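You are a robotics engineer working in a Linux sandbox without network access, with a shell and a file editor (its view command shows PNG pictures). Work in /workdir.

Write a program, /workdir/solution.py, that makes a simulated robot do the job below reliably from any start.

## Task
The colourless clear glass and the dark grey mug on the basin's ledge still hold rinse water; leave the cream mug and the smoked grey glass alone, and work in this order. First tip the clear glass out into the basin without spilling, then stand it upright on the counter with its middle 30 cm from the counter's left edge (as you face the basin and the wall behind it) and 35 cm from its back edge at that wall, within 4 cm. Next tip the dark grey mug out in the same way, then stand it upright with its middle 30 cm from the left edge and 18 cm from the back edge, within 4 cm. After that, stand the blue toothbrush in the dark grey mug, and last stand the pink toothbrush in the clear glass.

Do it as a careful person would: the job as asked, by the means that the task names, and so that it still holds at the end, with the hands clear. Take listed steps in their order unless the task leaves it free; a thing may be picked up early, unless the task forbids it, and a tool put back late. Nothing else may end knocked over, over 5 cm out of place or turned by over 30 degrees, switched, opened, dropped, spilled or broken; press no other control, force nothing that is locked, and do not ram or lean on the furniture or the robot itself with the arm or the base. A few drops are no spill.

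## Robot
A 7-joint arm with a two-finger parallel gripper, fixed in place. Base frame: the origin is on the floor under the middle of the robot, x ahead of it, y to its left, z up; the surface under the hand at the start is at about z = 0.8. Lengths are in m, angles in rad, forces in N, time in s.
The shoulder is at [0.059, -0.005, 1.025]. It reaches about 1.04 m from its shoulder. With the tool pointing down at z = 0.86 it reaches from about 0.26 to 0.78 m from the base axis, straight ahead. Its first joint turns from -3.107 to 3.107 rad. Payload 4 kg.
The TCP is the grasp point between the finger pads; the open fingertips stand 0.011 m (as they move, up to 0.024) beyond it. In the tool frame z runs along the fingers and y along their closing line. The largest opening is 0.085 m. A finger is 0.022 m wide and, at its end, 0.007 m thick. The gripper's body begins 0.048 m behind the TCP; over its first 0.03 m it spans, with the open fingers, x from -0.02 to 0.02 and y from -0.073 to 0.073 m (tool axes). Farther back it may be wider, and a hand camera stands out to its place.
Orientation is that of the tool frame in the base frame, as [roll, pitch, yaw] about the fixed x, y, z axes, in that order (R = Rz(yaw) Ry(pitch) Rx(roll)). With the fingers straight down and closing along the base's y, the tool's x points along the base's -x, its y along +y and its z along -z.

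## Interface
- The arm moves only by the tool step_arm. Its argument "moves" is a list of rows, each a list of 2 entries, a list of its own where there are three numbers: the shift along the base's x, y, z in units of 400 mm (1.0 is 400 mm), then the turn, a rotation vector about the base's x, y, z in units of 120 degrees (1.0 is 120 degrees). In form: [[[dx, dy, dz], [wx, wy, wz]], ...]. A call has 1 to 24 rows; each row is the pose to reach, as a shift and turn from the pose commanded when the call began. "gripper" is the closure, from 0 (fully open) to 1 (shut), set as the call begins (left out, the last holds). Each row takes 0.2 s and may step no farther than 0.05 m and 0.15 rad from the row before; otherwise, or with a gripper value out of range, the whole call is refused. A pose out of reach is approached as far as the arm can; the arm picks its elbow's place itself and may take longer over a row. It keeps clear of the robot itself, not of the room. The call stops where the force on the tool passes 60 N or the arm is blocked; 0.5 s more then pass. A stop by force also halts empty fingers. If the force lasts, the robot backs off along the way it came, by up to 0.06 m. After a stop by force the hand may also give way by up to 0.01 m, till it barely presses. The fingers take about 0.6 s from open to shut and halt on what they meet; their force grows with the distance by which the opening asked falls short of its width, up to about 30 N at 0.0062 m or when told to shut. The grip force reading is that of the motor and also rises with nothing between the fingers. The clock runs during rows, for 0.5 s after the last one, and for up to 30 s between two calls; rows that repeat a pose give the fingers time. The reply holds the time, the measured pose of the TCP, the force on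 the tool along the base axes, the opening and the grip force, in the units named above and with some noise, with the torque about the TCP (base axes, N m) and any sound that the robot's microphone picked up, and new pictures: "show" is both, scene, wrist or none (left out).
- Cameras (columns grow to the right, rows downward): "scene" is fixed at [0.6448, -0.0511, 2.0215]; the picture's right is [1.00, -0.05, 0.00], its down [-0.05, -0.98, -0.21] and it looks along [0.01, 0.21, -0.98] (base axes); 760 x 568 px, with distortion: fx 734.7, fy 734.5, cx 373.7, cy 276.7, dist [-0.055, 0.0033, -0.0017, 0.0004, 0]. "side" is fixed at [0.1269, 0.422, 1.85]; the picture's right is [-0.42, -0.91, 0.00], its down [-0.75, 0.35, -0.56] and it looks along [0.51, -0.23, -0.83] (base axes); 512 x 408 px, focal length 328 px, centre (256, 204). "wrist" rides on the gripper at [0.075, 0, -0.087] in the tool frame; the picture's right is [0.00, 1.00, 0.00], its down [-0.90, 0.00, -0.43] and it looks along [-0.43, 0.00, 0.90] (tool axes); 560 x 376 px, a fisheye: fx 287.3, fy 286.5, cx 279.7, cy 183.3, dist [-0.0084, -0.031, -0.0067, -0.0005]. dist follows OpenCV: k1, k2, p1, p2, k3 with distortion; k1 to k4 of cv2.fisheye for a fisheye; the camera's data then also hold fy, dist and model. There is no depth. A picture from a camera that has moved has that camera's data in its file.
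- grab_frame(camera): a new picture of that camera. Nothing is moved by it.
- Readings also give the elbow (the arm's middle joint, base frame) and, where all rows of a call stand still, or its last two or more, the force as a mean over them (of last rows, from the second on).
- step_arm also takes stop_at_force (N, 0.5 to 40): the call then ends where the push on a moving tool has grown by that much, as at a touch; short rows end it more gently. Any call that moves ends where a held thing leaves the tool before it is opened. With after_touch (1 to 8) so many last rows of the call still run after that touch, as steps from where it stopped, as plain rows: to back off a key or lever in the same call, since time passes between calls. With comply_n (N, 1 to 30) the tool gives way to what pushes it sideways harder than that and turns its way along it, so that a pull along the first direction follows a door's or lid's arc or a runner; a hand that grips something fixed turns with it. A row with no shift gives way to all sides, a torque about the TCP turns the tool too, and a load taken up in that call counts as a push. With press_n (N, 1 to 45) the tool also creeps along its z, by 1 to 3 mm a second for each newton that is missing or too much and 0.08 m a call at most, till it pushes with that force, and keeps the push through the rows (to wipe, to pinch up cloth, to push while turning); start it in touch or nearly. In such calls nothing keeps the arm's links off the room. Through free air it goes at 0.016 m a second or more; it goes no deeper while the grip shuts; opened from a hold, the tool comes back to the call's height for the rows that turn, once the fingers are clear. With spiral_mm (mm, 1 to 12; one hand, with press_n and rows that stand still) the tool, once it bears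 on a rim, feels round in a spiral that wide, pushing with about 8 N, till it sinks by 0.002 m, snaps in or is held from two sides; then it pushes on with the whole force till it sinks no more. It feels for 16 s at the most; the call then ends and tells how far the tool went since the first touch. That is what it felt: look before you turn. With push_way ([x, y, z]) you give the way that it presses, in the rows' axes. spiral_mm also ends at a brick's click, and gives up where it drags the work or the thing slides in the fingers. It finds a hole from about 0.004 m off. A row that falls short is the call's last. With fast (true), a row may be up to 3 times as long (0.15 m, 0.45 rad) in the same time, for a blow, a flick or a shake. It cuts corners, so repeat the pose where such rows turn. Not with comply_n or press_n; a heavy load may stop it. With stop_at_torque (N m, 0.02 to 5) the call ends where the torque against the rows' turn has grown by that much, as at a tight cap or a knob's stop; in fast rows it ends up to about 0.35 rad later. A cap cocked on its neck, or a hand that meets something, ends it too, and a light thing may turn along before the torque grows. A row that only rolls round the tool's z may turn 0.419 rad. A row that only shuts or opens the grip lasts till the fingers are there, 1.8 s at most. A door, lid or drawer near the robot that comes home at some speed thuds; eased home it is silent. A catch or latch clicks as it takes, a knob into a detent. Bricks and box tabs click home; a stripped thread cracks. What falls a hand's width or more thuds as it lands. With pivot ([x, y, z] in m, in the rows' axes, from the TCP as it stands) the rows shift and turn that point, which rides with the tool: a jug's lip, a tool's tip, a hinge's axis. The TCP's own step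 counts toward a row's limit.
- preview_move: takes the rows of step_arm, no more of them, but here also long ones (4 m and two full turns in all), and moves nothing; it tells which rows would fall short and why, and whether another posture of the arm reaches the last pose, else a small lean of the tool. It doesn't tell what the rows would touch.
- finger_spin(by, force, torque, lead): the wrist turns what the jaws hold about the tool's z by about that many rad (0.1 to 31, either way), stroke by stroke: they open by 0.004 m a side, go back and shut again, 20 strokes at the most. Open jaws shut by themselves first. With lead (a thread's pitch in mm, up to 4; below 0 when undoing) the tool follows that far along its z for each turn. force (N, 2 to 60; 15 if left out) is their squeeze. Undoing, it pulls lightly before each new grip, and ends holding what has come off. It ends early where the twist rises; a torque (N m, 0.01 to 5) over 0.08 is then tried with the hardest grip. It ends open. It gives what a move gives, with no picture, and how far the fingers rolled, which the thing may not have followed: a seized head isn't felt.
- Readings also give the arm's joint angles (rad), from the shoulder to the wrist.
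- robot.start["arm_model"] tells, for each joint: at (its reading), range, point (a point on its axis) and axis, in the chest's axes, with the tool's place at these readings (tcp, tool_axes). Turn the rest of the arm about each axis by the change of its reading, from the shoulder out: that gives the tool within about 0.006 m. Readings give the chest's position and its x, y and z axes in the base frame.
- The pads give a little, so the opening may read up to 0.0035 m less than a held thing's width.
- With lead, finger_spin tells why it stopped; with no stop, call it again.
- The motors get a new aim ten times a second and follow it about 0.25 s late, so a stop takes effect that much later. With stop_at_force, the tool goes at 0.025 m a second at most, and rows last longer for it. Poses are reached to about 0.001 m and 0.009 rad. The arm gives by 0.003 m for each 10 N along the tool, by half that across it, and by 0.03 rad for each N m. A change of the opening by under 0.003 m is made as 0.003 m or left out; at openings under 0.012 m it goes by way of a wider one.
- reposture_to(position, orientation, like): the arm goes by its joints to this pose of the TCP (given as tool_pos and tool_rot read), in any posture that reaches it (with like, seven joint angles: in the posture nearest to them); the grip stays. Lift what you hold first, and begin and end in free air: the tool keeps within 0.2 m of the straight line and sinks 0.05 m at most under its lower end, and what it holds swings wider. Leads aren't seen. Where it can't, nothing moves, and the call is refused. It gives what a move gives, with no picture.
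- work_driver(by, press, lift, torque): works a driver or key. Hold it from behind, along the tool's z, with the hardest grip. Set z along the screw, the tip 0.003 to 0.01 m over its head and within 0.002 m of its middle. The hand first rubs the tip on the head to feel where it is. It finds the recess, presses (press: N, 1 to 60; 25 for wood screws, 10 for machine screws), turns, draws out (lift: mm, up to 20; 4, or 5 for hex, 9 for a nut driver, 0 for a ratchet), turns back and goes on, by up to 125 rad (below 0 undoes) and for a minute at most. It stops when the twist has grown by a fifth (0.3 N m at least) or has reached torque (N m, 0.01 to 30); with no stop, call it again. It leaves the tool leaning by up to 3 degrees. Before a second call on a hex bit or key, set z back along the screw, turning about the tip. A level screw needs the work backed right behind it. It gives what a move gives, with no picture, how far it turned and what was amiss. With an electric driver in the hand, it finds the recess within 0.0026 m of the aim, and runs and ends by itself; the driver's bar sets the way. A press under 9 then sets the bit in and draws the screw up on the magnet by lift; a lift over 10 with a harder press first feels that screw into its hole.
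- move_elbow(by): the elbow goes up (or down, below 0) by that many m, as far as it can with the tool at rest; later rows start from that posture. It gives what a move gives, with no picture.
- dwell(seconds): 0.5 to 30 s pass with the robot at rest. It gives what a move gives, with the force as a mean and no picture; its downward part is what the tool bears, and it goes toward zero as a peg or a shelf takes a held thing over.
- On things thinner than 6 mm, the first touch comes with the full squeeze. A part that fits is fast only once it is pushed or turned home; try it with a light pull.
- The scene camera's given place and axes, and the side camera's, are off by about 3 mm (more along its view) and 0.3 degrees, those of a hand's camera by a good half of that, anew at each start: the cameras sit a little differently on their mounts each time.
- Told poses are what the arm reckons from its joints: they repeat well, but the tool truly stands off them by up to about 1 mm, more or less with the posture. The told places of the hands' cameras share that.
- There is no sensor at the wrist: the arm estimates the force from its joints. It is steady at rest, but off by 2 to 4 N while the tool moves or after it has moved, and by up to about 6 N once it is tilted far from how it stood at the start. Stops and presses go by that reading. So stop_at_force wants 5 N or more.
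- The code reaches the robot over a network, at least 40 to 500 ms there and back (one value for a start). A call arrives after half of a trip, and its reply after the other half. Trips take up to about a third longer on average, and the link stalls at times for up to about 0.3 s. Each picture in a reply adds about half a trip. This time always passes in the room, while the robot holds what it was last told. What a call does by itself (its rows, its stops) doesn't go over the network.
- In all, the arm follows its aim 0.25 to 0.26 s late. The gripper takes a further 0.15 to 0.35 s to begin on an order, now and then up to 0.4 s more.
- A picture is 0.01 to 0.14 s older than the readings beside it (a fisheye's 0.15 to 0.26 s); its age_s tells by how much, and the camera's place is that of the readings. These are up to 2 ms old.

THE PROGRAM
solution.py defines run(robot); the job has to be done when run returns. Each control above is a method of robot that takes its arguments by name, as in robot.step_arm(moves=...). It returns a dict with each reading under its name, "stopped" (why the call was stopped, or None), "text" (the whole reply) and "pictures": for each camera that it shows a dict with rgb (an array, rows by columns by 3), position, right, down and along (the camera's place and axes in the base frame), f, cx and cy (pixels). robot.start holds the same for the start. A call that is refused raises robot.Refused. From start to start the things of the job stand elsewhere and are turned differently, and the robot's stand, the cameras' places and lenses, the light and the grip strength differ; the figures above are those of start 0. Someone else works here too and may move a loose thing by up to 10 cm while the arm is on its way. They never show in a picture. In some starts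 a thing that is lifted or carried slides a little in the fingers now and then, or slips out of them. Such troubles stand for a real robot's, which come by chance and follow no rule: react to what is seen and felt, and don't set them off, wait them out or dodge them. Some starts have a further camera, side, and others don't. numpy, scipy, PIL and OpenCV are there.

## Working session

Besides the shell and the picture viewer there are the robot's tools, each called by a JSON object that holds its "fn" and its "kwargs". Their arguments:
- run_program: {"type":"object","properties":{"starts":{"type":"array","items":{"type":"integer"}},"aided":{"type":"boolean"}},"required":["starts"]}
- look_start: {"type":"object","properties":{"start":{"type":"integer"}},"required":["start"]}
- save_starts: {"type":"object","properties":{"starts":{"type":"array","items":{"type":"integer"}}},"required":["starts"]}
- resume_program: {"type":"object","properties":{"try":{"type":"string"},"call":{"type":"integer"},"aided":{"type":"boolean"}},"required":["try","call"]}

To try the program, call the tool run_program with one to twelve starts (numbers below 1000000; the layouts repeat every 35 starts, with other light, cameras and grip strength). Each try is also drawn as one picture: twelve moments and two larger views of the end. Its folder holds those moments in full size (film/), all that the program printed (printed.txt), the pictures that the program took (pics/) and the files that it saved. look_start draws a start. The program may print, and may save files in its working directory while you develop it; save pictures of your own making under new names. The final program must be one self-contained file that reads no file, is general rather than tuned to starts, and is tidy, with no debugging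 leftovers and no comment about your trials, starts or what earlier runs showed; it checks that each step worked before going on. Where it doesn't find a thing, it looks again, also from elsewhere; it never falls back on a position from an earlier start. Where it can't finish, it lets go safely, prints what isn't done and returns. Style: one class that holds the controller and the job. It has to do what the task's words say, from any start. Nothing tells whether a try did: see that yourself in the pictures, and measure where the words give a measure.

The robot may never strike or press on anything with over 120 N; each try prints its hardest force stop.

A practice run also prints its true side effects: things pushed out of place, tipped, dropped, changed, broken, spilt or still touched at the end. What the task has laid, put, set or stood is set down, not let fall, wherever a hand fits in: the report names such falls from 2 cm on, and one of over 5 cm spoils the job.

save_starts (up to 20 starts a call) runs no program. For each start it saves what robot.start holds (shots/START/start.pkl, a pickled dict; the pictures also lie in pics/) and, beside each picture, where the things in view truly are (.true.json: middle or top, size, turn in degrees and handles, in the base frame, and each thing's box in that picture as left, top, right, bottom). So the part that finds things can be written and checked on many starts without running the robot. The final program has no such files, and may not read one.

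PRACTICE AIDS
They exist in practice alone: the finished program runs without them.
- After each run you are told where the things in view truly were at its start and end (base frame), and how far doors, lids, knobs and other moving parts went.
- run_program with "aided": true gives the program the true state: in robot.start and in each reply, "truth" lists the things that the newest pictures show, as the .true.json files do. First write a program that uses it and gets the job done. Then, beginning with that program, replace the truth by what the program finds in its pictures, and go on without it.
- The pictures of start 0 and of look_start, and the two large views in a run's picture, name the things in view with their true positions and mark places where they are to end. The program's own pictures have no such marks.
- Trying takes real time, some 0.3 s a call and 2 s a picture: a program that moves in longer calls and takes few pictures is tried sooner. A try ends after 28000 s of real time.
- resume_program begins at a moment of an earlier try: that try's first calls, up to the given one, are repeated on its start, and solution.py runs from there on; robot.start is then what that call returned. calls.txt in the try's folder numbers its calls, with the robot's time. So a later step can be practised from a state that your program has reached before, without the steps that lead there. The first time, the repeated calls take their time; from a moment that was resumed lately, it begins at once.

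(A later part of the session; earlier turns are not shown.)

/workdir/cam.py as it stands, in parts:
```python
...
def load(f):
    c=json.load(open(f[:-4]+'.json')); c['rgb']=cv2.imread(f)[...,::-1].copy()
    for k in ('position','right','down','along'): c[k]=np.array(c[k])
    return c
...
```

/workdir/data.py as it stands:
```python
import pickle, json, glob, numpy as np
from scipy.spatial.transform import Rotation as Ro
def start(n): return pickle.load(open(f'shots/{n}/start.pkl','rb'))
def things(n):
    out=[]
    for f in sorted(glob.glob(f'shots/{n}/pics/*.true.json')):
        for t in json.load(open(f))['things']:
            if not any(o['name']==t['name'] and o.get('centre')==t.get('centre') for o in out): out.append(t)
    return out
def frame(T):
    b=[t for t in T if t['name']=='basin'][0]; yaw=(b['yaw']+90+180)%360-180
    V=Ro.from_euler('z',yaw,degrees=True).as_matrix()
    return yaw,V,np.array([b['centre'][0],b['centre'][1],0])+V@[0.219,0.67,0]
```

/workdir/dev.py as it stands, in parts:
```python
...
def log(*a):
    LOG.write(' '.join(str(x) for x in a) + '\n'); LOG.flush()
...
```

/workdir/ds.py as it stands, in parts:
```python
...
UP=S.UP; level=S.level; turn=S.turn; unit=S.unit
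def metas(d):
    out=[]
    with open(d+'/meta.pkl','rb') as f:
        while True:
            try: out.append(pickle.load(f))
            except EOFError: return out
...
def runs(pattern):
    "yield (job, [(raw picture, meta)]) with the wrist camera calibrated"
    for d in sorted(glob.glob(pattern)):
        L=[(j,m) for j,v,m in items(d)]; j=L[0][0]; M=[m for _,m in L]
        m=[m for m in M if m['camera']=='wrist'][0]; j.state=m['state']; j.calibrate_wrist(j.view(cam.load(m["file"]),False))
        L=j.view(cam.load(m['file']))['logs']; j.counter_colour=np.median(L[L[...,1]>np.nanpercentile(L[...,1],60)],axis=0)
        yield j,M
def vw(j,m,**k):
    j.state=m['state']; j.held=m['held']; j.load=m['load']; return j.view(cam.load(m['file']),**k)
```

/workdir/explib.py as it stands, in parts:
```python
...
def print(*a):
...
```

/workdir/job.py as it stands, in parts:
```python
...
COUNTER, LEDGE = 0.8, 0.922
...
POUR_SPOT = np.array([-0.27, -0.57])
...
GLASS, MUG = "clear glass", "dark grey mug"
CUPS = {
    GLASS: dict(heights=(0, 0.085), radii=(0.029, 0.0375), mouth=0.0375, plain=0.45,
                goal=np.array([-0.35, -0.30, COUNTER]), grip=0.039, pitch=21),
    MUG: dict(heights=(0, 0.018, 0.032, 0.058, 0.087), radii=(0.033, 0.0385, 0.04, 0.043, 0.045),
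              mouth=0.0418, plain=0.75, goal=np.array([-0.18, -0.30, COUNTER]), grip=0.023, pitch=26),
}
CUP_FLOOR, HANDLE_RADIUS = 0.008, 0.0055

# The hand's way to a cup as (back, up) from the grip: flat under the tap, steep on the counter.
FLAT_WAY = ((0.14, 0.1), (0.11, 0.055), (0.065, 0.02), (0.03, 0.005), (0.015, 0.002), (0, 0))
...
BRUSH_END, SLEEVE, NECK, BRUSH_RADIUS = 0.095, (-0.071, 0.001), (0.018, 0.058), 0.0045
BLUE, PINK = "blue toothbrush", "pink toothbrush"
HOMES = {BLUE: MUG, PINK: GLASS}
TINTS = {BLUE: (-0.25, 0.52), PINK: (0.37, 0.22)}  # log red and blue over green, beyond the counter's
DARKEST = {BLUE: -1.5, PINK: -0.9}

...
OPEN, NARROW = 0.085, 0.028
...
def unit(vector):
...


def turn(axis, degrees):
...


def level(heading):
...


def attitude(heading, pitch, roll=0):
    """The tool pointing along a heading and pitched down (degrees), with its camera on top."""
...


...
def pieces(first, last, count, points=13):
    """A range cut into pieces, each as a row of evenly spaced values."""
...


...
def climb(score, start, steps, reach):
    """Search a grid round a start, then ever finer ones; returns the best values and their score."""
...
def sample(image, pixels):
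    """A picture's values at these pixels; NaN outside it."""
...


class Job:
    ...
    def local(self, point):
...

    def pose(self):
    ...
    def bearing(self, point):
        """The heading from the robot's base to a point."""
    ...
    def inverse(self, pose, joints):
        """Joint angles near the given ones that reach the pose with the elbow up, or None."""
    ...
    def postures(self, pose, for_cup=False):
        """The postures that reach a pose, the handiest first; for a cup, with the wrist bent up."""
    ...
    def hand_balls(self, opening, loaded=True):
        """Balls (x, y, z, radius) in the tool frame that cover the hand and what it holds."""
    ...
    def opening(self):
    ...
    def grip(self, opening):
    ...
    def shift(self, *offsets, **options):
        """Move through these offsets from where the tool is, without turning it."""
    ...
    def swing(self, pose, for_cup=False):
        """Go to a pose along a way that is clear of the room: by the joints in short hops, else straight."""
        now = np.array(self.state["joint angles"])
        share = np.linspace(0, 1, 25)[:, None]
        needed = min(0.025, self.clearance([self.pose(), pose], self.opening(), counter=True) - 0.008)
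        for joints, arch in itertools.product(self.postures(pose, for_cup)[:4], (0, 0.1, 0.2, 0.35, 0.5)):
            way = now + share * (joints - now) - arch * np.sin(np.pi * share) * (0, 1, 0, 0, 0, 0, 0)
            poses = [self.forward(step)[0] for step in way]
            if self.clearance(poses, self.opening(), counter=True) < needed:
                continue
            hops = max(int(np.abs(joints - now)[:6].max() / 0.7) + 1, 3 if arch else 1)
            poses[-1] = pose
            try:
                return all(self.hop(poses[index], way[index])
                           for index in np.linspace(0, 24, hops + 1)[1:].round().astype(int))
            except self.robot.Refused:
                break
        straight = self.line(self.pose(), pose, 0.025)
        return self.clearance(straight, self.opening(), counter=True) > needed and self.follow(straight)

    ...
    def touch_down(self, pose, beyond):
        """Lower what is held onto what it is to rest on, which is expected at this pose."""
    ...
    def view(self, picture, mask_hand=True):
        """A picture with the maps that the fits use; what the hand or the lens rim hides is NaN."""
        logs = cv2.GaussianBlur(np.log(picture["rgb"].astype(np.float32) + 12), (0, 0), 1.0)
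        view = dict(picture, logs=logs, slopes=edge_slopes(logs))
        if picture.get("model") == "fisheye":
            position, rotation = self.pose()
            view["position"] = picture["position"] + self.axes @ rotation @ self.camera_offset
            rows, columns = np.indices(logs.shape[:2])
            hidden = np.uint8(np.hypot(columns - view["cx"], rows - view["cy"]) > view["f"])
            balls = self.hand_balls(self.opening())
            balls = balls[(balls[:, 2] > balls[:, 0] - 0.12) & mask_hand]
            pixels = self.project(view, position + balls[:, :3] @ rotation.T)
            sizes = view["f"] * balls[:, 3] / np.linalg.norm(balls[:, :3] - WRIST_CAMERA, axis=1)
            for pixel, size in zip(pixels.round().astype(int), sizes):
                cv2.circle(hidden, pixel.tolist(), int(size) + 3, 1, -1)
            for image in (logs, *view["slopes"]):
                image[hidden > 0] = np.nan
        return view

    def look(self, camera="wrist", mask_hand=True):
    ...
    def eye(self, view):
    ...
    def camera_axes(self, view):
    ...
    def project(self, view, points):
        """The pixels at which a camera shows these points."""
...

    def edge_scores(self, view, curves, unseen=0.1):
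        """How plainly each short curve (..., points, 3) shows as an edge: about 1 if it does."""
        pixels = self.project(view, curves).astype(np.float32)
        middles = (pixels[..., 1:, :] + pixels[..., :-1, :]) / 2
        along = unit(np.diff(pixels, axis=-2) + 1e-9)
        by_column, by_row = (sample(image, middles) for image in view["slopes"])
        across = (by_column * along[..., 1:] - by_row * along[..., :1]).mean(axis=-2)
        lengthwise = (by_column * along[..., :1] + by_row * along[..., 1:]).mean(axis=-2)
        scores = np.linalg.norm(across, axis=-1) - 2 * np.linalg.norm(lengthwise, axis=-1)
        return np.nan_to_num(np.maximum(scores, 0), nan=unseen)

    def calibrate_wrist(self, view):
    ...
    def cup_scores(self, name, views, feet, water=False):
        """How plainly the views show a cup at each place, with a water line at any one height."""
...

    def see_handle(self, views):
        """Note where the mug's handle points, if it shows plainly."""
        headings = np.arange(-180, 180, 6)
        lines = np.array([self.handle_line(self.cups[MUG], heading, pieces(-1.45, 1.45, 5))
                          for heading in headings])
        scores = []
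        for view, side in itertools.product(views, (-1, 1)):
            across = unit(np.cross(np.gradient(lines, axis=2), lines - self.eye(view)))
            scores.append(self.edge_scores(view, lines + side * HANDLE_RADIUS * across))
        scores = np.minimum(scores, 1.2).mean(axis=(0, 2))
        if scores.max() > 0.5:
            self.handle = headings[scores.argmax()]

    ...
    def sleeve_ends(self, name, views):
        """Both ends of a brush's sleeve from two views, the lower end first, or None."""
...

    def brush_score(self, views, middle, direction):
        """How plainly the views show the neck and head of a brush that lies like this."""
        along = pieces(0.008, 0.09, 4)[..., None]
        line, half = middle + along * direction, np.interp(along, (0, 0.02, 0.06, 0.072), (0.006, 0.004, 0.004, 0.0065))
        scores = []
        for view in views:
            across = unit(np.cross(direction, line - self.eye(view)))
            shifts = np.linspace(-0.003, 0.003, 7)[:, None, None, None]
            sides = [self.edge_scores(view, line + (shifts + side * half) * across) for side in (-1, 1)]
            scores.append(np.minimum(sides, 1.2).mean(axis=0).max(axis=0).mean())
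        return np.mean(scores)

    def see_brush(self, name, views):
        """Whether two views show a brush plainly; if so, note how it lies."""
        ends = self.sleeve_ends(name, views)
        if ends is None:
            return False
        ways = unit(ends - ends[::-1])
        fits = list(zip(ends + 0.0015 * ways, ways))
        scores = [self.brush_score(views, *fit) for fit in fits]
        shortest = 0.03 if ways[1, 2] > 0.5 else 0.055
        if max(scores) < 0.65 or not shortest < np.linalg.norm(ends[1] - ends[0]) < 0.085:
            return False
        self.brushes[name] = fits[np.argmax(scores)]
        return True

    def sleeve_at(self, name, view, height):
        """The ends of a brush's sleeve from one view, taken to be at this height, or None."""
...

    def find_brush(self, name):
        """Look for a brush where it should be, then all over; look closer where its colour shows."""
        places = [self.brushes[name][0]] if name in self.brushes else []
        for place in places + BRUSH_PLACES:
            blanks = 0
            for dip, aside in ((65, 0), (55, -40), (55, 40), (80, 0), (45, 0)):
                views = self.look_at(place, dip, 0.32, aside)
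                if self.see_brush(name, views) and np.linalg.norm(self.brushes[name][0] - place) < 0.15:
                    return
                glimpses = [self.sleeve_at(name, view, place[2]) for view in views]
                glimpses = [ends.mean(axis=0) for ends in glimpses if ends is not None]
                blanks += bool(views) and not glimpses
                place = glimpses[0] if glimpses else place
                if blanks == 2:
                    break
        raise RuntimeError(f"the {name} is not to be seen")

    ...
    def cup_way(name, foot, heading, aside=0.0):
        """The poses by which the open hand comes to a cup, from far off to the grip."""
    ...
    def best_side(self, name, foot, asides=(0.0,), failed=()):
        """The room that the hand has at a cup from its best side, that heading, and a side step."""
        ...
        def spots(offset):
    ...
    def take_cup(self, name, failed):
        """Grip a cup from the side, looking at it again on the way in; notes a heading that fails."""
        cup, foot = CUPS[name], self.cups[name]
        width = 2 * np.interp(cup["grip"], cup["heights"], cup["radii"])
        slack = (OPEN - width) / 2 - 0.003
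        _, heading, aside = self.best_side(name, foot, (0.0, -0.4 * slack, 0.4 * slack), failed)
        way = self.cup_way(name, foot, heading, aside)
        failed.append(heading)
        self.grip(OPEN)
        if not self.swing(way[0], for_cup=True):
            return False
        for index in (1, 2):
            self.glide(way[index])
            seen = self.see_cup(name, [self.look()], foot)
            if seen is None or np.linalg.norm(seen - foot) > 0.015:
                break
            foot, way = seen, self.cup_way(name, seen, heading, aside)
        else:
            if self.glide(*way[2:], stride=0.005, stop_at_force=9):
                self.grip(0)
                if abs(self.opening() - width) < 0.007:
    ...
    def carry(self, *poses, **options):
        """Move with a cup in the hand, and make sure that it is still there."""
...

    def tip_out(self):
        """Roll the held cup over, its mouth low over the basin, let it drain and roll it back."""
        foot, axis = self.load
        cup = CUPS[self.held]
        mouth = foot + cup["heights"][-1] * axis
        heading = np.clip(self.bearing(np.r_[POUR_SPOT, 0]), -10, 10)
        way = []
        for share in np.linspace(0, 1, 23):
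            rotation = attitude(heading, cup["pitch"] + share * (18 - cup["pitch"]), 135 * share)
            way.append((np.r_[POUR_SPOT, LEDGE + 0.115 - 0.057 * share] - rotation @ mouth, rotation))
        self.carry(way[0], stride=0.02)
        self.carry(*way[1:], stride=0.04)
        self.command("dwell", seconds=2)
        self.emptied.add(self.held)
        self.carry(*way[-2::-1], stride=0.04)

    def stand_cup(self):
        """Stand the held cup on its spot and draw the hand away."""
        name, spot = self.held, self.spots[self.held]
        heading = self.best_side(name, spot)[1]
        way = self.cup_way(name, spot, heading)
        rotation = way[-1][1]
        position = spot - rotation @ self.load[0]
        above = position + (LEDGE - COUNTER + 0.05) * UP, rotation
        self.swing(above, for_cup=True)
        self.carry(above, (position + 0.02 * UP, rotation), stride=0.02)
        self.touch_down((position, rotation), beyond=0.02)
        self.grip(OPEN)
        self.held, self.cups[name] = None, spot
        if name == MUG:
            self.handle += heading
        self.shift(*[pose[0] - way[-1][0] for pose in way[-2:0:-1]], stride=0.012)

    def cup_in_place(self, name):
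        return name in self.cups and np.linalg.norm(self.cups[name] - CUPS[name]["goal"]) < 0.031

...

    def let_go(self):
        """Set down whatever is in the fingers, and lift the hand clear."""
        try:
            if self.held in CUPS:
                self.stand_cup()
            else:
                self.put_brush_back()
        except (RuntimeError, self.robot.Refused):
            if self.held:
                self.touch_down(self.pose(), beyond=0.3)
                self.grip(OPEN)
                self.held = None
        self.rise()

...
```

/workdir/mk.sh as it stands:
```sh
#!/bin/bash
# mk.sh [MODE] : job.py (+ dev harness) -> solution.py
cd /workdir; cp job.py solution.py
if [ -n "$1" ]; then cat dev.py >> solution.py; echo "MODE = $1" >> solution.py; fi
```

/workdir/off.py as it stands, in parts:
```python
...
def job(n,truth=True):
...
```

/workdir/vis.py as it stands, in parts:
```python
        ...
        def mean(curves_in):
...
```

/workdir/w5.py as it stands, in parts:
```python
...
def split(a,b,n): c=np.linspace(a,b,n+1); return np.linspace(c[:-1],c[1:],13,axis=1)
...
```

View /workdir/v/a.png

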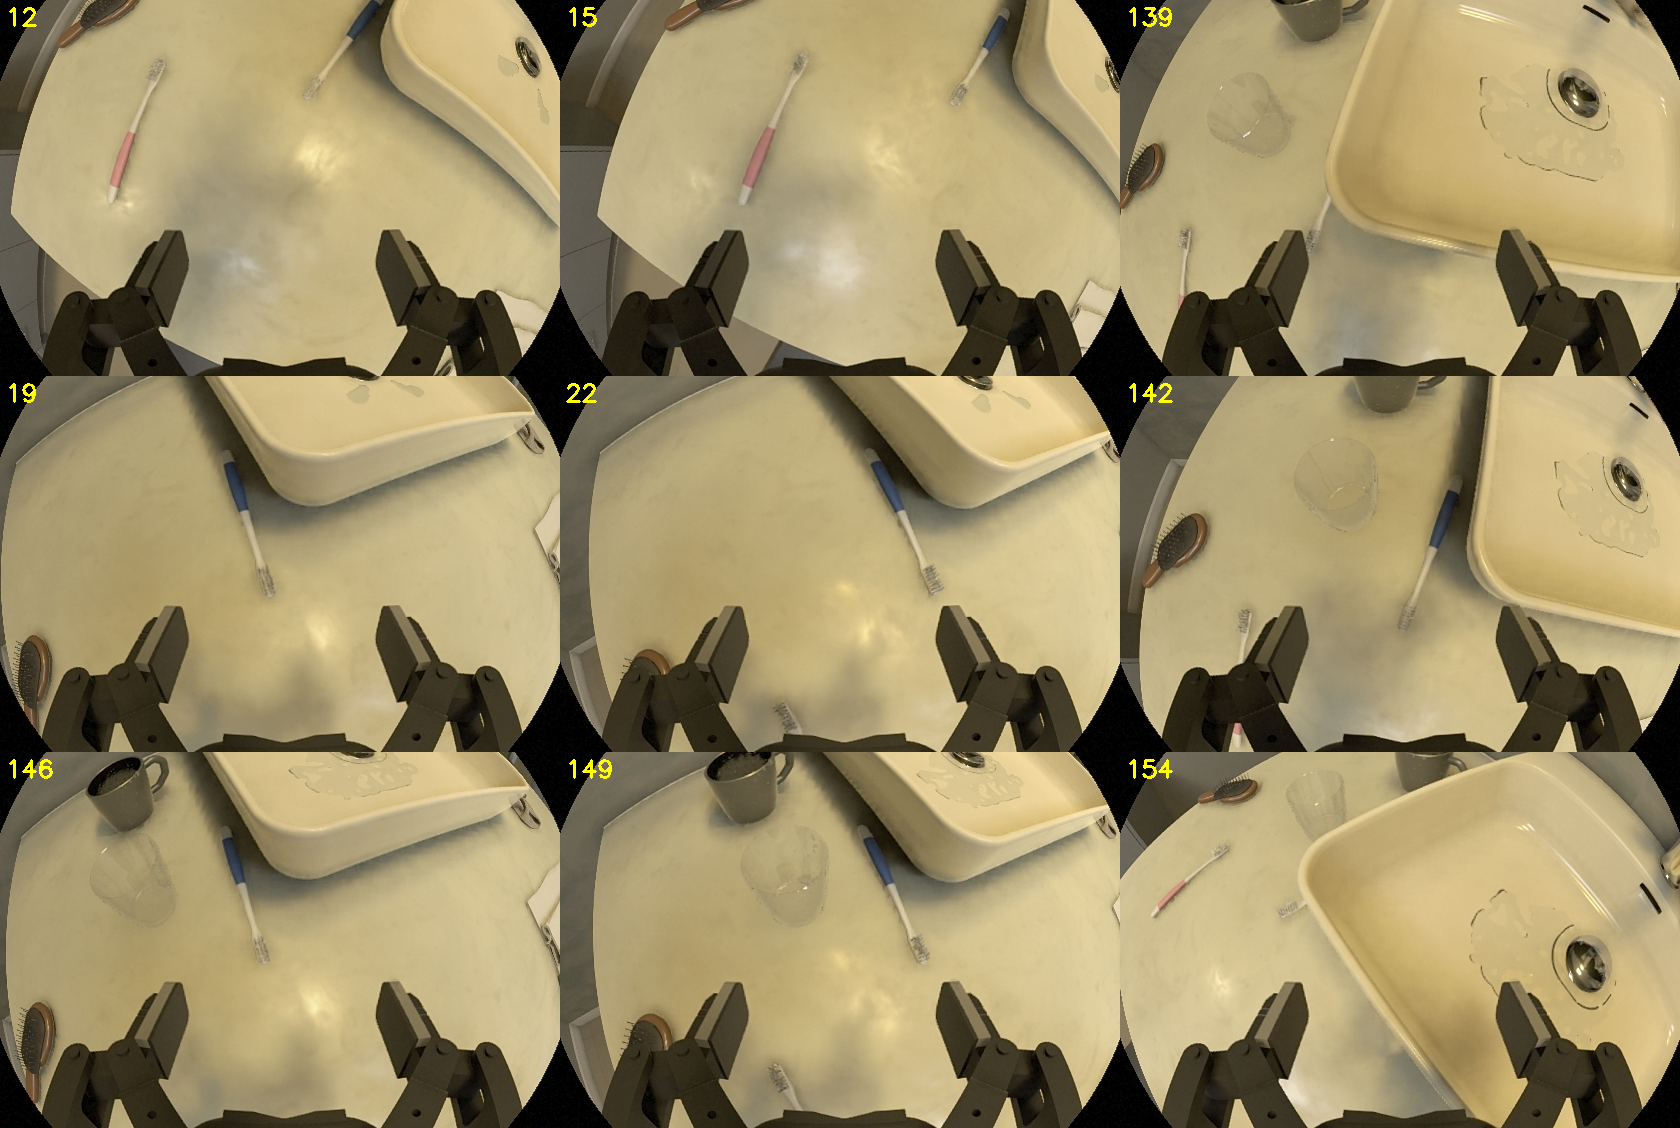

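```bash
cd /workdir && ./mk.sh Real && cat > bset.py <<'E'
# all brush view pairs of the runs -> list of (job, metaA, metaB)
from ds import *
def pairs(pat):
    for j,M in runs(pat):
        B=[m for m in M if m['camera']=='wrist' and 'find_brush' in m['who']]
        for a,b in zip(B,B[1:]):
            if b['n']-a['n']>4 or abs(np.linalg.norm(np.subtract(a['pos'],b['pos']))-.1)>.005 or abs(a['pos'][2]-b['pos'][2])>.003: continue
            yield j,a,b
def truths(m):
    for c,h,yaw,tilt in m['brush']:
        d=unit((c-h)*(1,1,0)); el=0 if tilt<20 or tilt>160 else min(tilt,180-tilt)
        yield c-(0.004*UP if el==0 else 0),d*np.cos(np.radians(el))+UP*np.sin(np.radians(el))
def visible(j,V,c,d):
    pts=c+np.linspace(-.075,.09,12)[:,None]*d
    return all(np.isfinite(S.sample(v['logs'],j.project(v,pts)[None])[0,:,0]).mean()>.9 for v in V)
E
cat > w35.py <<'E'
from bset import *
for j,a,b in pairs('runs/014_start17'):
    if a['n'] not in (19,146): continue
    for m in (a,b):
        v=vw(j,m); c,d=min(truths(m),key=lambda t:t[0][1])
        pts=c+np.linspace(-.085,.085,13)[:,None]*d+.002*UP
        L=S.sample(v['logs'],j.project(v,pts)[None])[0]-j.counter_colour
        print(m['n'],'g',L[:,1].round(1),'\n  r-g',(L[:,0]-L[:,1]).round(2),'\n  b-g',(L[:,2]-L[:,1]).round(2), '\n', j.sleeve_at(S.BLUE,v,.807).round(3).tolist(), (c+np.array(S.SLEEVE)[:,None]*d).round(3).tolist())
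E
python3 w35.py
```

```text
19 g [-0.9 -1.7 -1.6 -1.4 -1.3 -1.2 -0.3 -0.1 -0.   0.   0.  -0.4 -0.4] 
  r-g [-0.05 -0.25 -0.29 -0.29 -0.33 -0.31 -0.07 -0.05 -0.04 -0.03 -0.03 -0.01 -0.02] 
  b-g [0.18 0.54 0.64 0.66 0.68 0.67 0.24 0.17 0.13 0.11 0.1  0.04 0.06] 
 [[-0.311, -0.406, 0.807], [-0.383, -0.405, 0.807]] [[-0.313, -0.412, 0.804], [-0.384, -0.403, 0.804]]
22 g [-0.9 -1.5 -1.4 -1.2 -1.1 -1.  -0.1  0.   0.1  0.1  0.1 -0.4 -0.4] 
  r-g [-0.05 -0.25 -0.31 -0.3  -0.29 -0.3  -0.09 -0.05 -0.05 -0.04 -0.03 -0.03 -0.03] 
  b-g [0.16 0.56 0.67 0.66 0.67 0.66 0.27 0.18 0.15 0.14 0.1  0.11 0.11] 
 [[-0.312, -0.409, 0.807], [-0.383, -0.405, 0.807]] [[-0.313, -0.412, 0.804], [-0.384, -0.403, 0.804]]
146 g [-1.  -1.7 -1.5 -1.5 -1.3 -1.2 -0.3 -0.1 -0.   0.   0.1 -0.3 -0.3] 
  r-g [-0.06 -0.24 -0.27 -0.28 -0.32 -0.32 -0.08 -0.05 -0.04 -0.04 -0.02 -0.02 -0.02] 
  b-g [0.2  0.56 0.63 0.64 0.67 0.68 0.25 0.16 0.12 0.12 0.09 0.05 0.04] 
 [[-0.311, -0.406, 0.807], [-0.383, -0.405, 0.807]] [[-0.313, -0.412, 0.804], [-0.384, -0.403, 0.804]]
149 g [-1.  -1.6 -1.4 -1.3 -1.1 -1.  -0.1  0.   0.1  0.1  0.1 -0.4 -0.3] 
  r-g [-0.04 -0.23 -0.31 -0.29 -0.31 -0.29 -0.09 -0.07 -0.04 -0.03 -0.04 -0.04 -0.05] 
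  b-g [0.15 0.55 0.69 0.68 0.68 0.67 0.27 0.19 0.15 0.11 0.12 0.1  0.11] 
 [[-0.312, -0.408, 0.807], [-0.383, -0.405, 0.807]] [[-0.313, -0.412, 0.804], [-0.384, -0.403, 0.804]]
```

```bash
cd /workdir && cat > w36.py <<'E'
from bset import *
import pickle
def slopes(j,view,curves):
    pixels=j.project(view,curves).astype(np.float32); mid=(pixels[...,1:,:]+pixels[...,:-1,:])/2; along=unit(np.diff(pixels,axis=-2)+1e-9)
    bc,br=(S.sample(im,mid) for im in view['slopes'])
    return (bc*along[...,1:]-br*along[...,:1]).mean(axis=-2),(bc*along[...,:1]+br*along[...,1:]).mean(axis=-2)
def ridge(j,views,middle,direction,mode):
    along=S.pieces(0.008,0.09,4)[...,None]
    line,half=middle+along*direction,np.interp(along,(0,0.02,0.06,0.072),(0.006,0.004,0.004,0.0065))
    sc=[]
    for view in views:
        across=unit(np.cross(direction,line-j.eye(view))); shifts=np.linspace(-.003,.003,7)[:,None,None,None]
        (a,la),(b,lb)=[slopes(j,view,line+(shifts+s*half)*across) for s in (-1,1)]
        n=lambda x:np.linalg.norm(x,axis=-1)
        if mode==0:
            a,b=[x/np.maximum(n(x)/1.2,1)[...,None] for x in (a,b)]; s=n(a-b)/2
        if mode==1:
            ea,eb=[np.clip(n(x)-2*n(l),0,1.2) for x,l in((a,la),(b,lb))]; s=n(unit(a)*ea[...,None]-unit(b)*eb[...,None])/2
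        if mode==2:
            ea,eb=[np.clip(n(x)-2*n(l),0,1.2) for x,l in((a,la),(b,lb))]; s=(ea+eb)/2*((a*b).sum(-1)<0)
        sc.append(np.nan_to_num(s,nan=.1).max(axis=0).mean())
    return np.mean(sc)
S.DARKEST[S.BLUE]=-2.0
R=[]
for j,a,b in pairs('runs/01[34]_*'):
    V=[vw(j,a),vw(j,b)]
    for name in S.HOMES:
        e=j.sleeve_ends(name,V)
        if e is None: continue
        ways=unit(e-e[::-1]); T=list(truths(b))
        for m,d in zip(e+.0015*ways,ways):
            if not T: continue
            c,dt=min(T,key=lambda t:np.linalg.norm(t[0]-m)); ok=np.linalg.norm(c-m)<.012 and d@dt>.97
            R.append((a['tag'],a['n'],name[:4],ok,visible(j,V,c,dt),np.linalg.norm(e[0]-e[1]),d[2],np.linalg.norm(c-m),d@dt,j.brush_score(V,m,d),*[ridge(j,V,m,d,k) for k in range(3)]))
pickle.dump(R,open('/tmp/R.pkl','wb'))
E
cat > w36b.py <<'E'
import pickle,numpy as np
R=pickle.load(open('/tmp/R.pkl','rb'))
ok=np.array([r[3] for r in R]); vis=np.array([r[4] for r in R]); L=np.array([r[5] for r in R]); dz=np.array([r[6] for r in R]); sc=np.array([r[9:] for r in R])
lenok=(L<.085)&(L>np.where(np.abs(dz)>.5,.03,.055))
print(len(R),(ok&vis).sum(),(ok&vis&lenok).sum())
for k in range(sc.shape[1]):
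    print(k,'true',np.percentile(sc[ok&vis&lenok,k],(0,2,10,50)).round(2),'false',np.sort(sc[~ok&lenok,k])[::-1][:8].round(2))
for i in np.argsort(-(sc[:,2]*(~ok&lenok)))[:8]: print(R[i][:5],np.round(R[i][5:],3))
print()
for i in np.argsort(sc[:,2]+9*~(ok&vis&lenok))[:6]: print(R[i][:5],np.round(R[i][5:],3))
E
python3 w36.py && python3 w36b.py
```

```text
568 213 213
0 true [0.71 0.74 0.88 1.  ] false [0.93 0.92 0.9  0.86 0.85 0.83 0.77 0.75]
1 true [0.64 0.91 0.96 1.09] false [1.09 1.04 0.99 0.97 0.97 0.9  0.86 0.77]
2 true [0.57 0.72 0.8  0.96] false [0.93 0.92 0.84 0.83 0.82 0.76 0.72 0.57]
3 true [0.49 0.7  0.79 0.97] false [0.92 0.91 0.84 0.82 0.79 0.74 0.73 0.54]
('013_start0:135', 109, 'pink', np.False_, False) [ 0.057 -0.286  0.004  0.956  0.927  1.038  0.926  0.913]
('014_start5:029', 24, 'blue', np.False_, False) [ 0.065 -0.097  0.022  0.995  0.922  1.086  0.921  0.922]
('014_start6:138', 111, 'pink', np.False_, False) [0.075 0.417 0.011 0.869 0.853 0.974 0.843 0.787]
('014_start5:014', 12, 'blue', np.False_, False) [ 0.062 -0.099  0.025  0.994  0.86   0.973  0.834  0.835]
('014_start6:192', 160, 'pink', np.False_, False) [0.056 0.349 0.003 0.927 0.896 0.989 0.825 0.816]
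('014_start17:306', 261, 'pink', np.False_, False) [0.068 0.323 0.01  0.9   0.831 0.859 0.76  0.742]
('014_start17:299', 255, 'pink', np.False_, False) [0.085 0.454 0.011 0.802 0.733 0.898 0.725 0.728]
('014_start3:140', 113, 'pink', np.False_, False) [ 0.063 -0.436  0.025  0.899  0.604  0.682  0.571  0.542]

('013_start16:190', 155, 'pink', np.True_, True) [0.068 0.    0.001 1.    0.751 0.644 0.572 0.487]
('013_start13:238', 203, 'pink', np.True_, True) [0.067 0.    0.003 1.    0.891 0.789 0.679 0.646]
('014_start33:018', 15, 'blue', np.True_, True) [6.700e-02 0.000e+00 1.000e-03 1.000e+00 7.060e-01 1.001e+00 7.060e-01
 7.060e-01]
('014_start33:022', 18, 'blue', np.True_, True) [0.067 0.    0.001 1.    0.709 0.992 0.708 0.7  ]
('014_start33:015', 12, 'blue', np.True_, True) [0.066 0.    0.001 1.    0.723 0.985 0.722 0.723]
('014_start33:175', 143, 'blue', np.True_, True) [6.700e-02 0.000e+00 1.000e-03 1.000e+00 7.420e-01 1.011e+00 7.290e-01
 6.980e-01]
```

```bash
cd /workdir && cat > w37.py <<'E'
from off import *
np.set_printoptions(precision=2,suppress=True,linewidth=200)
for n in (0,2,15,16,10):
    j=job(n); j.handle=None; del j.cups[S.GLASS]; foot=j.cups[S.MUG]
    _,h,a=j.best_side(S.MUG,foot); way=j.cup_way(S.MUG,foot,h)
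    print(n,h,[q for q in j.postures(way[0],True)][::2])
    q=j.postures(way[0],True)[0]
    if q[5]>0: q=q*(1,1,1,1,1,-1,1)-np.pi*np.sign(q)*(0,0,0,0,1,0,1); print('  mirror',j.inverse(way[0],q), j.inverse(way[-1],q))
E
python3 w37.py
```

```text
0 -45 [array([ 0.48,  1.  , -0.09,  0.81, -1.9 , -1.26,  1.46]), array([ 0.52,  1.  ,  0.04,  0.81,  1.14,  1.21, -1.66]), array([ 0.57,  1.  ,  0.16,  0.81,  1.03,  1.17, -1.64])]
2 -42 [array([ 0.54,  1.02, -0.09,  0.77, -1.91, -1.27,  1.47]), array([ 0.58,  1.01,  0.04,  0.78,  1.13,  1.22, -1.65]), array([ 0.62,  1.01,  0.16,  0.78,  1.03,  1.18, -1.62])]
15 -42 [array([-0.02,  0.86, -0.07,  1.1 , -1.77, -0.71,  1.49]), array([ 0.04,  0.86,  0.07,  1.1 , -1.87, -0.65,  1.52]), array([ 0.06,  0.86,  0.11,  1.1 ,  1.23,  0.63, -1.61])]
16 -33 [array([-1.21,  0.9 , -0.08,  1.02, -1.82, -0.93,  1.46]), array([-1.15,  0.89,  0.05,  1.03, -1.92, -0.87,  1.48]), array([-1.14,  0.89,  0.08,  1.02,  1.19,  0.86, -1.65])]
10 -30 [array([-0.29,  0.79, -0.  ,  1.24, -1.59, -0.21,  1.48]), array([-0.08,  0.81,  0.41,  1.25,  0.09,  0.03, -0.42]), array([-0.2 ,  0.79,  0.17,  1.24,  1.39,  0.13, -1.59])]
```

```bash
cd /workdir && python3 - <<'E'
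s=open('job.py').read()
def rep(a,b):
    global s
    assert s.count(a)==1,(s.count(a),a)
    s=s.replace(a,b)
rep('''DARKEST = {BLUE: -1.5, PINK: -0.9}''','''DARKEST = {BLUE: -2.0, PINK: -1.2}''')
rep('''    def edge_scores(self, view, curves, unseen=0.1):
        """How plainly each short curve (..., points, 3) shows as an edge: about 1 if it does."""
''','''    def curve_slopes(self, view, curves):
        """A view's mean colour slope across and along each short curve (..., points, 3)."""
''')
rep('''        across = (by_column * along[..., 1:] - by_row * along[..., :1]).mean(axis=-2)
        lengthwise = (by_column * along[..., :1] + by_row * along[..., 1:]).mean(axis=-2)
        scores = np.linalg.norm(across, axis=-1) - 2 * np.linalg.norm(lengthwise, axis=-1)
        return np.nan_to_num(np.maximum(scores, 0), nan=unseen)
''','''        return ((by_column * along[..., 1:] - by_row * along[..., :1]).mean(axis=-2),
                (by_column * along[..., :1] + by_row * along[..., 1:]).mean(axis=-2))

    def edge_scores(self, view, curves):
        """How plainly each short curve shows as an edge: about 1 if it does."""
        across, along = np.linalg.norm(self.curve_slopes(view, curves), axis=-1)
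        return np.nan_to_num(np.maximum(across - 2 * along, 0), nan=0.1)
''')
a=s.index('    def brush_score('); b=s.index('    def see_brush(')
s=s[:a]+'''    def brush_score(self, views, middle, direction):
        """How plainly the views show the neck and head of a brush that lies like this; 0 if it is cut off."""
        whole = middle + np.linspace(-BRUSH_END, NECK[1], 30)[:, None] * direction
        along = pieces(0.008, 0.09, 4)[..., None]
        line = middle + along * direction
        half = np.interp(along, (0, 0.02, 0.06, 0.072), (0.006, 0.004, 0.004, 0.0065))
        shifts = np.linspace(-0.003, 0.003, 7)[:, None, None, None]
        scores = []
        for view in views:
            if np.isnan(sample(view["logs"], self.project(view, whole))).any():
                return 0
            across = unit(np.cross(direction, line - self.eye(view)))
            sides = np.array([self.curve_slopes(view, line + (shifts + side * half) * across)[0] for side in (-1, 1)])
            left, right = sides / np.maximum(np.linalg.norm(sides, axis=-1, keepdims=True) / 1.2, 1)
            scores.append(np.nan_to_num(np.linalg.norm(left - right, axis=-1) / 2).max(axis=0).mean())
        return np.mean(scores)

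'''+s[b:]
rep('''if max(scores) < 0.65 or''','''if max(scores) < 0.8 or''')
rep('''balls = self.hand_balls(self.opening())
            balls = balls[(balls''','''balls = self.hand_balls(self.opening(), loaded=self.held in HOMES)
            balls = balls[(balls''')
rep('''        for joints, arch in itertools.product(self.postures(pose, for_cup)[:4], (0, 0.1, 0.2, 0.35, 0.5)):''',
'''        postures = self.postures(pose, for_cup)[:1 if for_cup else 4]
        for joints, arch in itertools.product(postures, (0, 0.1, 0.2, 0.35, 0.5)):''')
rep('''    def see_handle(self, views):''','''    def see_held_cup(self):
        """Measure how the held cup sits; it may have slid, or swung round the fingers' closing line."""
        view, (position, rotation) = self.look(), self.pose()
        cup = CUPS[self.held]

        def load(lean, height, depth):
            axes = turn((0, 1, 0), lean)
            return axes @ (-height, 0, depth), axes[:, 0]

        def score(trials):
            scores = np.zeros(len(trials))
            for lean in np.unique(trials[:, 0]):
                rows = trials[:, 0] == lean
                upright = rotation @ turn((0, 1, 0), lean) @ attitude(0, 0).T
                seen = dict(view, position=self.origin + self.axes @ ((self.eye(view) - position) @ upright),
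                            **dict(zip(("right", "down", "along"), self.camera_axes(view) @ upright @ self.axes.T)))
                feet = np.c_[trials[rows, 2], 0 * trials[rows, 0], -trials[rows, 1]]
                scores[rows] = self.cup_scores(self.held, [seen], feet)
            return scores

        best, plain = climb(score, (cup["pitch"] - 15, cup["grip"] + 0.005, 0.003), (2.5, 0.002, 0.002), (18, 13, 7))
        self.fit = best, plain
        if plain > 0.4:
            self.load = load(*best)

    def see_handle(self, views):''')
open('job.py','w').write(s)
E
./mk.sh Real; cat > w38.py <<'E'
from ds import *
import time
j,M=next(runs('runs/014_start21'))
for m,f in zip(metas('runs/015_start21'),sorted(glob.glob('runs/015_start21/pics/*wrist.png'))[-3:]):
    m['file']=f; j.state=m['state']; j.held=m['held']; j.load=m['load']; v=j.view(cam.load(f)); j.look=lambda:v
    t=time.time(); j.see_held_cup(); p,R=j.pose(); print(j.fit,j.load,R@j.load[1],time.time()-t)
E
python3 w38.py; python3 w36.py; python3 w36b.py | head -10
```

```text
(array([-4.    ,  0.0352,  0.0051]), np.float64(0.6381767509033864)) (array([-0.0355,  0.    ,  0.0026]), array([0.9976, 0.    , 0.0698])) [0.5031 0.0355 0.8635] 0.576740026473999
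(array([-2.5   ,  0.038 ,  0.0148]), np.float64(0.6184196875216235)) (array([-0.0386,  0.    ,  0.0131]), array([0.999 , 0.    , 0.0436])) [0.4804 0.0338 0.8764] 0.547910213470459
(array([-3.6   ,  0.0357,  0.0073]), np.float64(0.6254378958735757)) (array([-0.0361,  0.    ,  0.0051]), array([0.998 , 0.    , 0.0628])) [0.4912 0.0308 0.8705] 0.5396621227264404
568 213 213
0 true [0.   0.   0.   1.08] false [0.77 0.76 0.71 0.69 0.66 0.66 0.63 0.62]
1 true [0.64 0.91 0.96 1.09] false [1.09 1.01 0.98 0.98 0.97 0.85 0.77 0.76]
2 true [0.57 0.72 0.8  0.96] false [0.94 0.92 0.84 0.83 0.83 0.77 0.57 0.57]
3 true [0.49 0.7  0.79 0.97] false [0.92 0.87 0.84 0.83 0.79 0.74 0.54 0.54]
('013_start0:135', 109, 'pink', np.False_, False) [ 0.056 -0.248  0.004  0.967  0.     0.984  0.936  0.868]
('014_start5:029', 24, 'blue', np.False_, False) [ 0.065 -0.097  0.022  0.995  0.     1.086  0.921  0.922]
('014_start6:138', 111, 'pink', np.False_, False) [0.076 0.417 0.011 0.869 0.    0.975 0.844 0.788]
('014_start5:014', 12, 'blue', np.False_, False) [ 0.062 -0.099  0.025  0.994  0.     0.973  0.834  0.835]
('014_start6:192', 160, 'pink', np.False_, False) [0.056 0.32  0.004 0.939 0.    1.007 0.825 0.83 ]
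```

```bash
cd /workdir && python3 - <<'E'
import pickle,numpy as np
R=pickle.load(open('/tmp/R.pkl','rb'))
Z=[r for r in R if r[3] and r[4] and r[9]<.8]
print(len(Z)); print(' '.join('%s:%d:%s:%.1f'%(r[0].split(':')[0][2:],r[1],r[2][0],r[6]) for r in Z))
E
```

```text
25
3_start0:139:b:0.8 3_start0:146:p:0.0 3_start0:225:p:0.8 3_start10:176:b:0.8 3_start10:233:p:0.8 3_start13:141:b:0.8 3_start13:203:p:0.0 3_start13:261:p:0.8 3_start13:275:b:0.8 3_start16:148:b:0.8 3_start16:155:p:0.0 4_start1:113:p:0.0 4_start15:13:b:0.0 4_start15:16:b:0.0 4_start15:19:b:0.0 4_start17:12:b:0.0 4_start17:26:b:0.0 4_start17:173:b:0.0 4_start17:267:b:0.0 4_start3:12:p:0.0 4_start3:26:p:0.0 4_start3:132:p:0.0 4_start33:12:p:0.0 4_start33:15:p:0.0 4_start33:18:p:0.0
```

```bash
cd /workdir && grep -n "BRUSH\|pic" runs/014_start15/log.txt | head -14 | cut -c1-120; python3 pv.py runs/014_start15 13 16 19 22
```

```text
2:3 locate_vanity/locate_vanity/glimpse_vanity pic scene
6:8 locate_vanity/locate_vanity/look_at pic wrist
7:10 find_things/locate_vanity/locate_vanity pic wrist
10:13 find_things/find_brush/look_at pic wrist
12:16 find_things/find_brush/look_at pic wrist
13:   BRUSH blue 2 [-0.47  -0.398  0.804] [-0.98 -0.21  0.  ] err [-0.  0. -4.] dir [-0.01  0.   -0.11] tilt 0 [0.17, 0.
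15:19 find_things/find_brush/look_at pic wrist
17:22 find_things/find_brush/look_at pic wrist
18:   BRUSH pink 2 [-0.638 -0.405  0.804] [0.05 1.   0.  ] err [ 0. -0. -4.] dir [-0.    0.01 -0.1 ] tilt 0 [0.95, 0.28]
21:26 find_things/find_cup/look_at pic wrist
23:29 find_things/find_cup/look_at pic wrist
27:32 settle_cup/find_cup/look_at pic wrist
29:35 settle_cup/find_cup/look_at pic wrist
34:40 settle_cup/take_cup pic wrist
```

View /workdir/v/a.png

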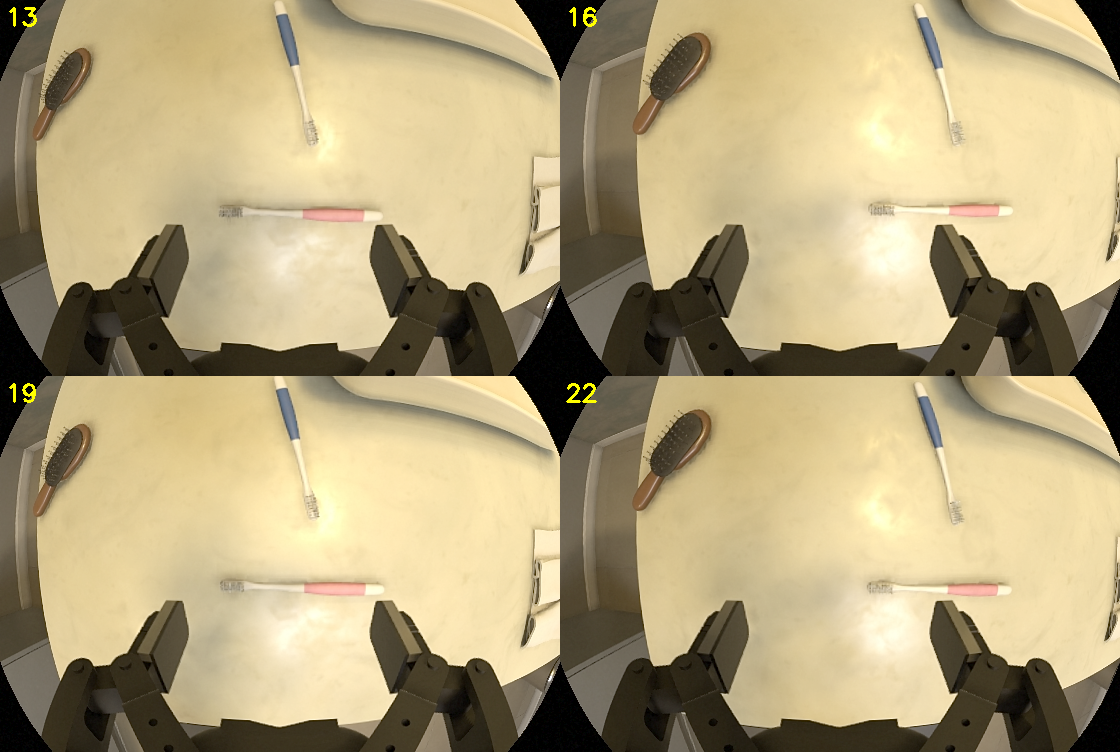

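```bash
cd /workdir && python3 - <<'E'
s=open('job.py').read()
def rep(a,b):
    global s
    assert s.count(a)==1,(s.count(a),a)
    s=s.replace(a,b)
rep('''np.linspace(-BRUSH_END, NECK[1], 30)''','''np.linspace(SLEEVE[0] - 0.01, NECK[1], 30)''')
rep('''        self.grip(OPEN)
        if not self.swing(way[0], for_cup=True):
''','''        self.grip(OPEN)
        if name not in self.emptied:  # from over the basin, in a posture that leaves the wrist room to pour
            self.swing((np.r_[POUR_SPOT, LEDGE + 0.08], attitude(self.pour_heading(), 15)), for_cup=True)
        if not self.swing(way[0], for_cup=True):
''')
rep('''    def tip_out(self):''','''    def pour_heading(self):
        return np.clip(self.bearing(np.r_[POUR_SPOT, 0]), -10, 10)

    def tip_out(self):''')
rep('''        heading = np.clip(self.bearing(np.r_[POUR_SPOT, 0]), -10, 10)
        way = []''','''        way = []''')
rep('''attitude(heading, cup["pitch"] + share''','''attitude(self.pour_heading(), cup["pitch"] + share''')
a=s.index('    def stand_cup('); b=s.index('    def cup_in_place(')
s=s[:a]+'''    def rolling_way(self, spot, heading, rotation):
        """How far the held cup leans, and the TCP's way that rolls it from its foot's edge onto a spot."""
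        foot, axis = (rotation @ vector for vector in self.load)
        ahead, left = level(heading), level(heading + 90)
        lean = np.degrees(np.arctan2(axis @ ahead, axis[2]))
        edge = np.sign(lean) * CUPS[self.held]["radii"][0] * ahead
        hinge = 0.012 * rotation[:, 0]
        arm = turn(left, -lean) @ (hinge - foot) - edge
        return lean, np.array([spot + edge + turn(left, angle) @ arm - hinge for angle in np.linspace(lean, 0, 5)])

    def stand_cup(self):
        """Stand the held cup on its spot, righting it there if it hangs askew, and draw the hand away."""
        name, spot = self.held, self.spots[self.held]
        heading = self.best_side(name, spot)[1]
        way = self.cup_way(name, spot, heading)
        position, rotation = way[-1]
        self.see_held_cup()
        above = position + (LEDGE - COUNTER + 0.055) * UP, rotation
        self.swing(above, for_cup=True)
        self.carry(above)
        for _ in range(4):
            lean, rolling = self.rolling_way(spot, heading, rotation)
            self.carry((rolling[0] + 0.025 * UP, rotation), stride=0.02)
            self.touch_down((rolling[0], rotation), beyond=0.02)
            if abs(lean) > ASKEW:
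                self.shift(*(rolling[1:] - rolling[0]), stride=0.003, press_n=10, push_way=[0, 0, -1])
            self.see_held_cup()
            if abs(self.rolling_way(spot, heading, rotation)[0]) < ASKEW:
                break
        self.grip(OPEN)
        self.held, self.cups[name] = None, spot
        if name == MUG:
            self.handle += heading
        self.shift(*[pose[0] - position for pose in way[-2:0:-1]], stride=0.012)

'''+s[b:]
rep('''CUP_FLOOR, HANDLE_RADIUS = 0.008, 0.0055
''','''CUP_FLOOR, HANDLE_RADIUS = 0.008, 0.0055
ASKEW = 12  # degrees; a cup that leans less settles on its foot by itself
''')
rep('''        self.fit = best, plain
        if plain > 0.4:
            self.load = load(*best)
''','''        self.fit = best, plain
''')
open('job.py','w').write(s)
d=open('dev.py').read()
d=d.replace('''    def let_go(self):''','''    def true_load(self):
        p, R = self.pose()
        for t in self.robot.truth:
            c = self.local(t['centre']) if 'centre' in t else None
            if t['name'] == ('mug' if self.held == MUG else 'clear glass') and np.linalg.norm(c - p) < 0.08:
                return 'true centre %s tilt %s' % (((c - p) * 1000).round(), t['tilt'])
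    def see_held_cup(self):
        super().see_held_cup(); p, R = self.pose()
        log('   LOAD', self.held.split()[-1], np.round(self.fit[0] * (1, 1000, 1000), 1), '%.2f' % self.fit[1], 'lean %.0f' % np.degrees(np.arccos((R @ self.load[1])[2])), self.true_load())
    def let_go(self):''')
open('dev.py','w').write(d)
E
./mk.sh Real
```

```text
(no output)
```

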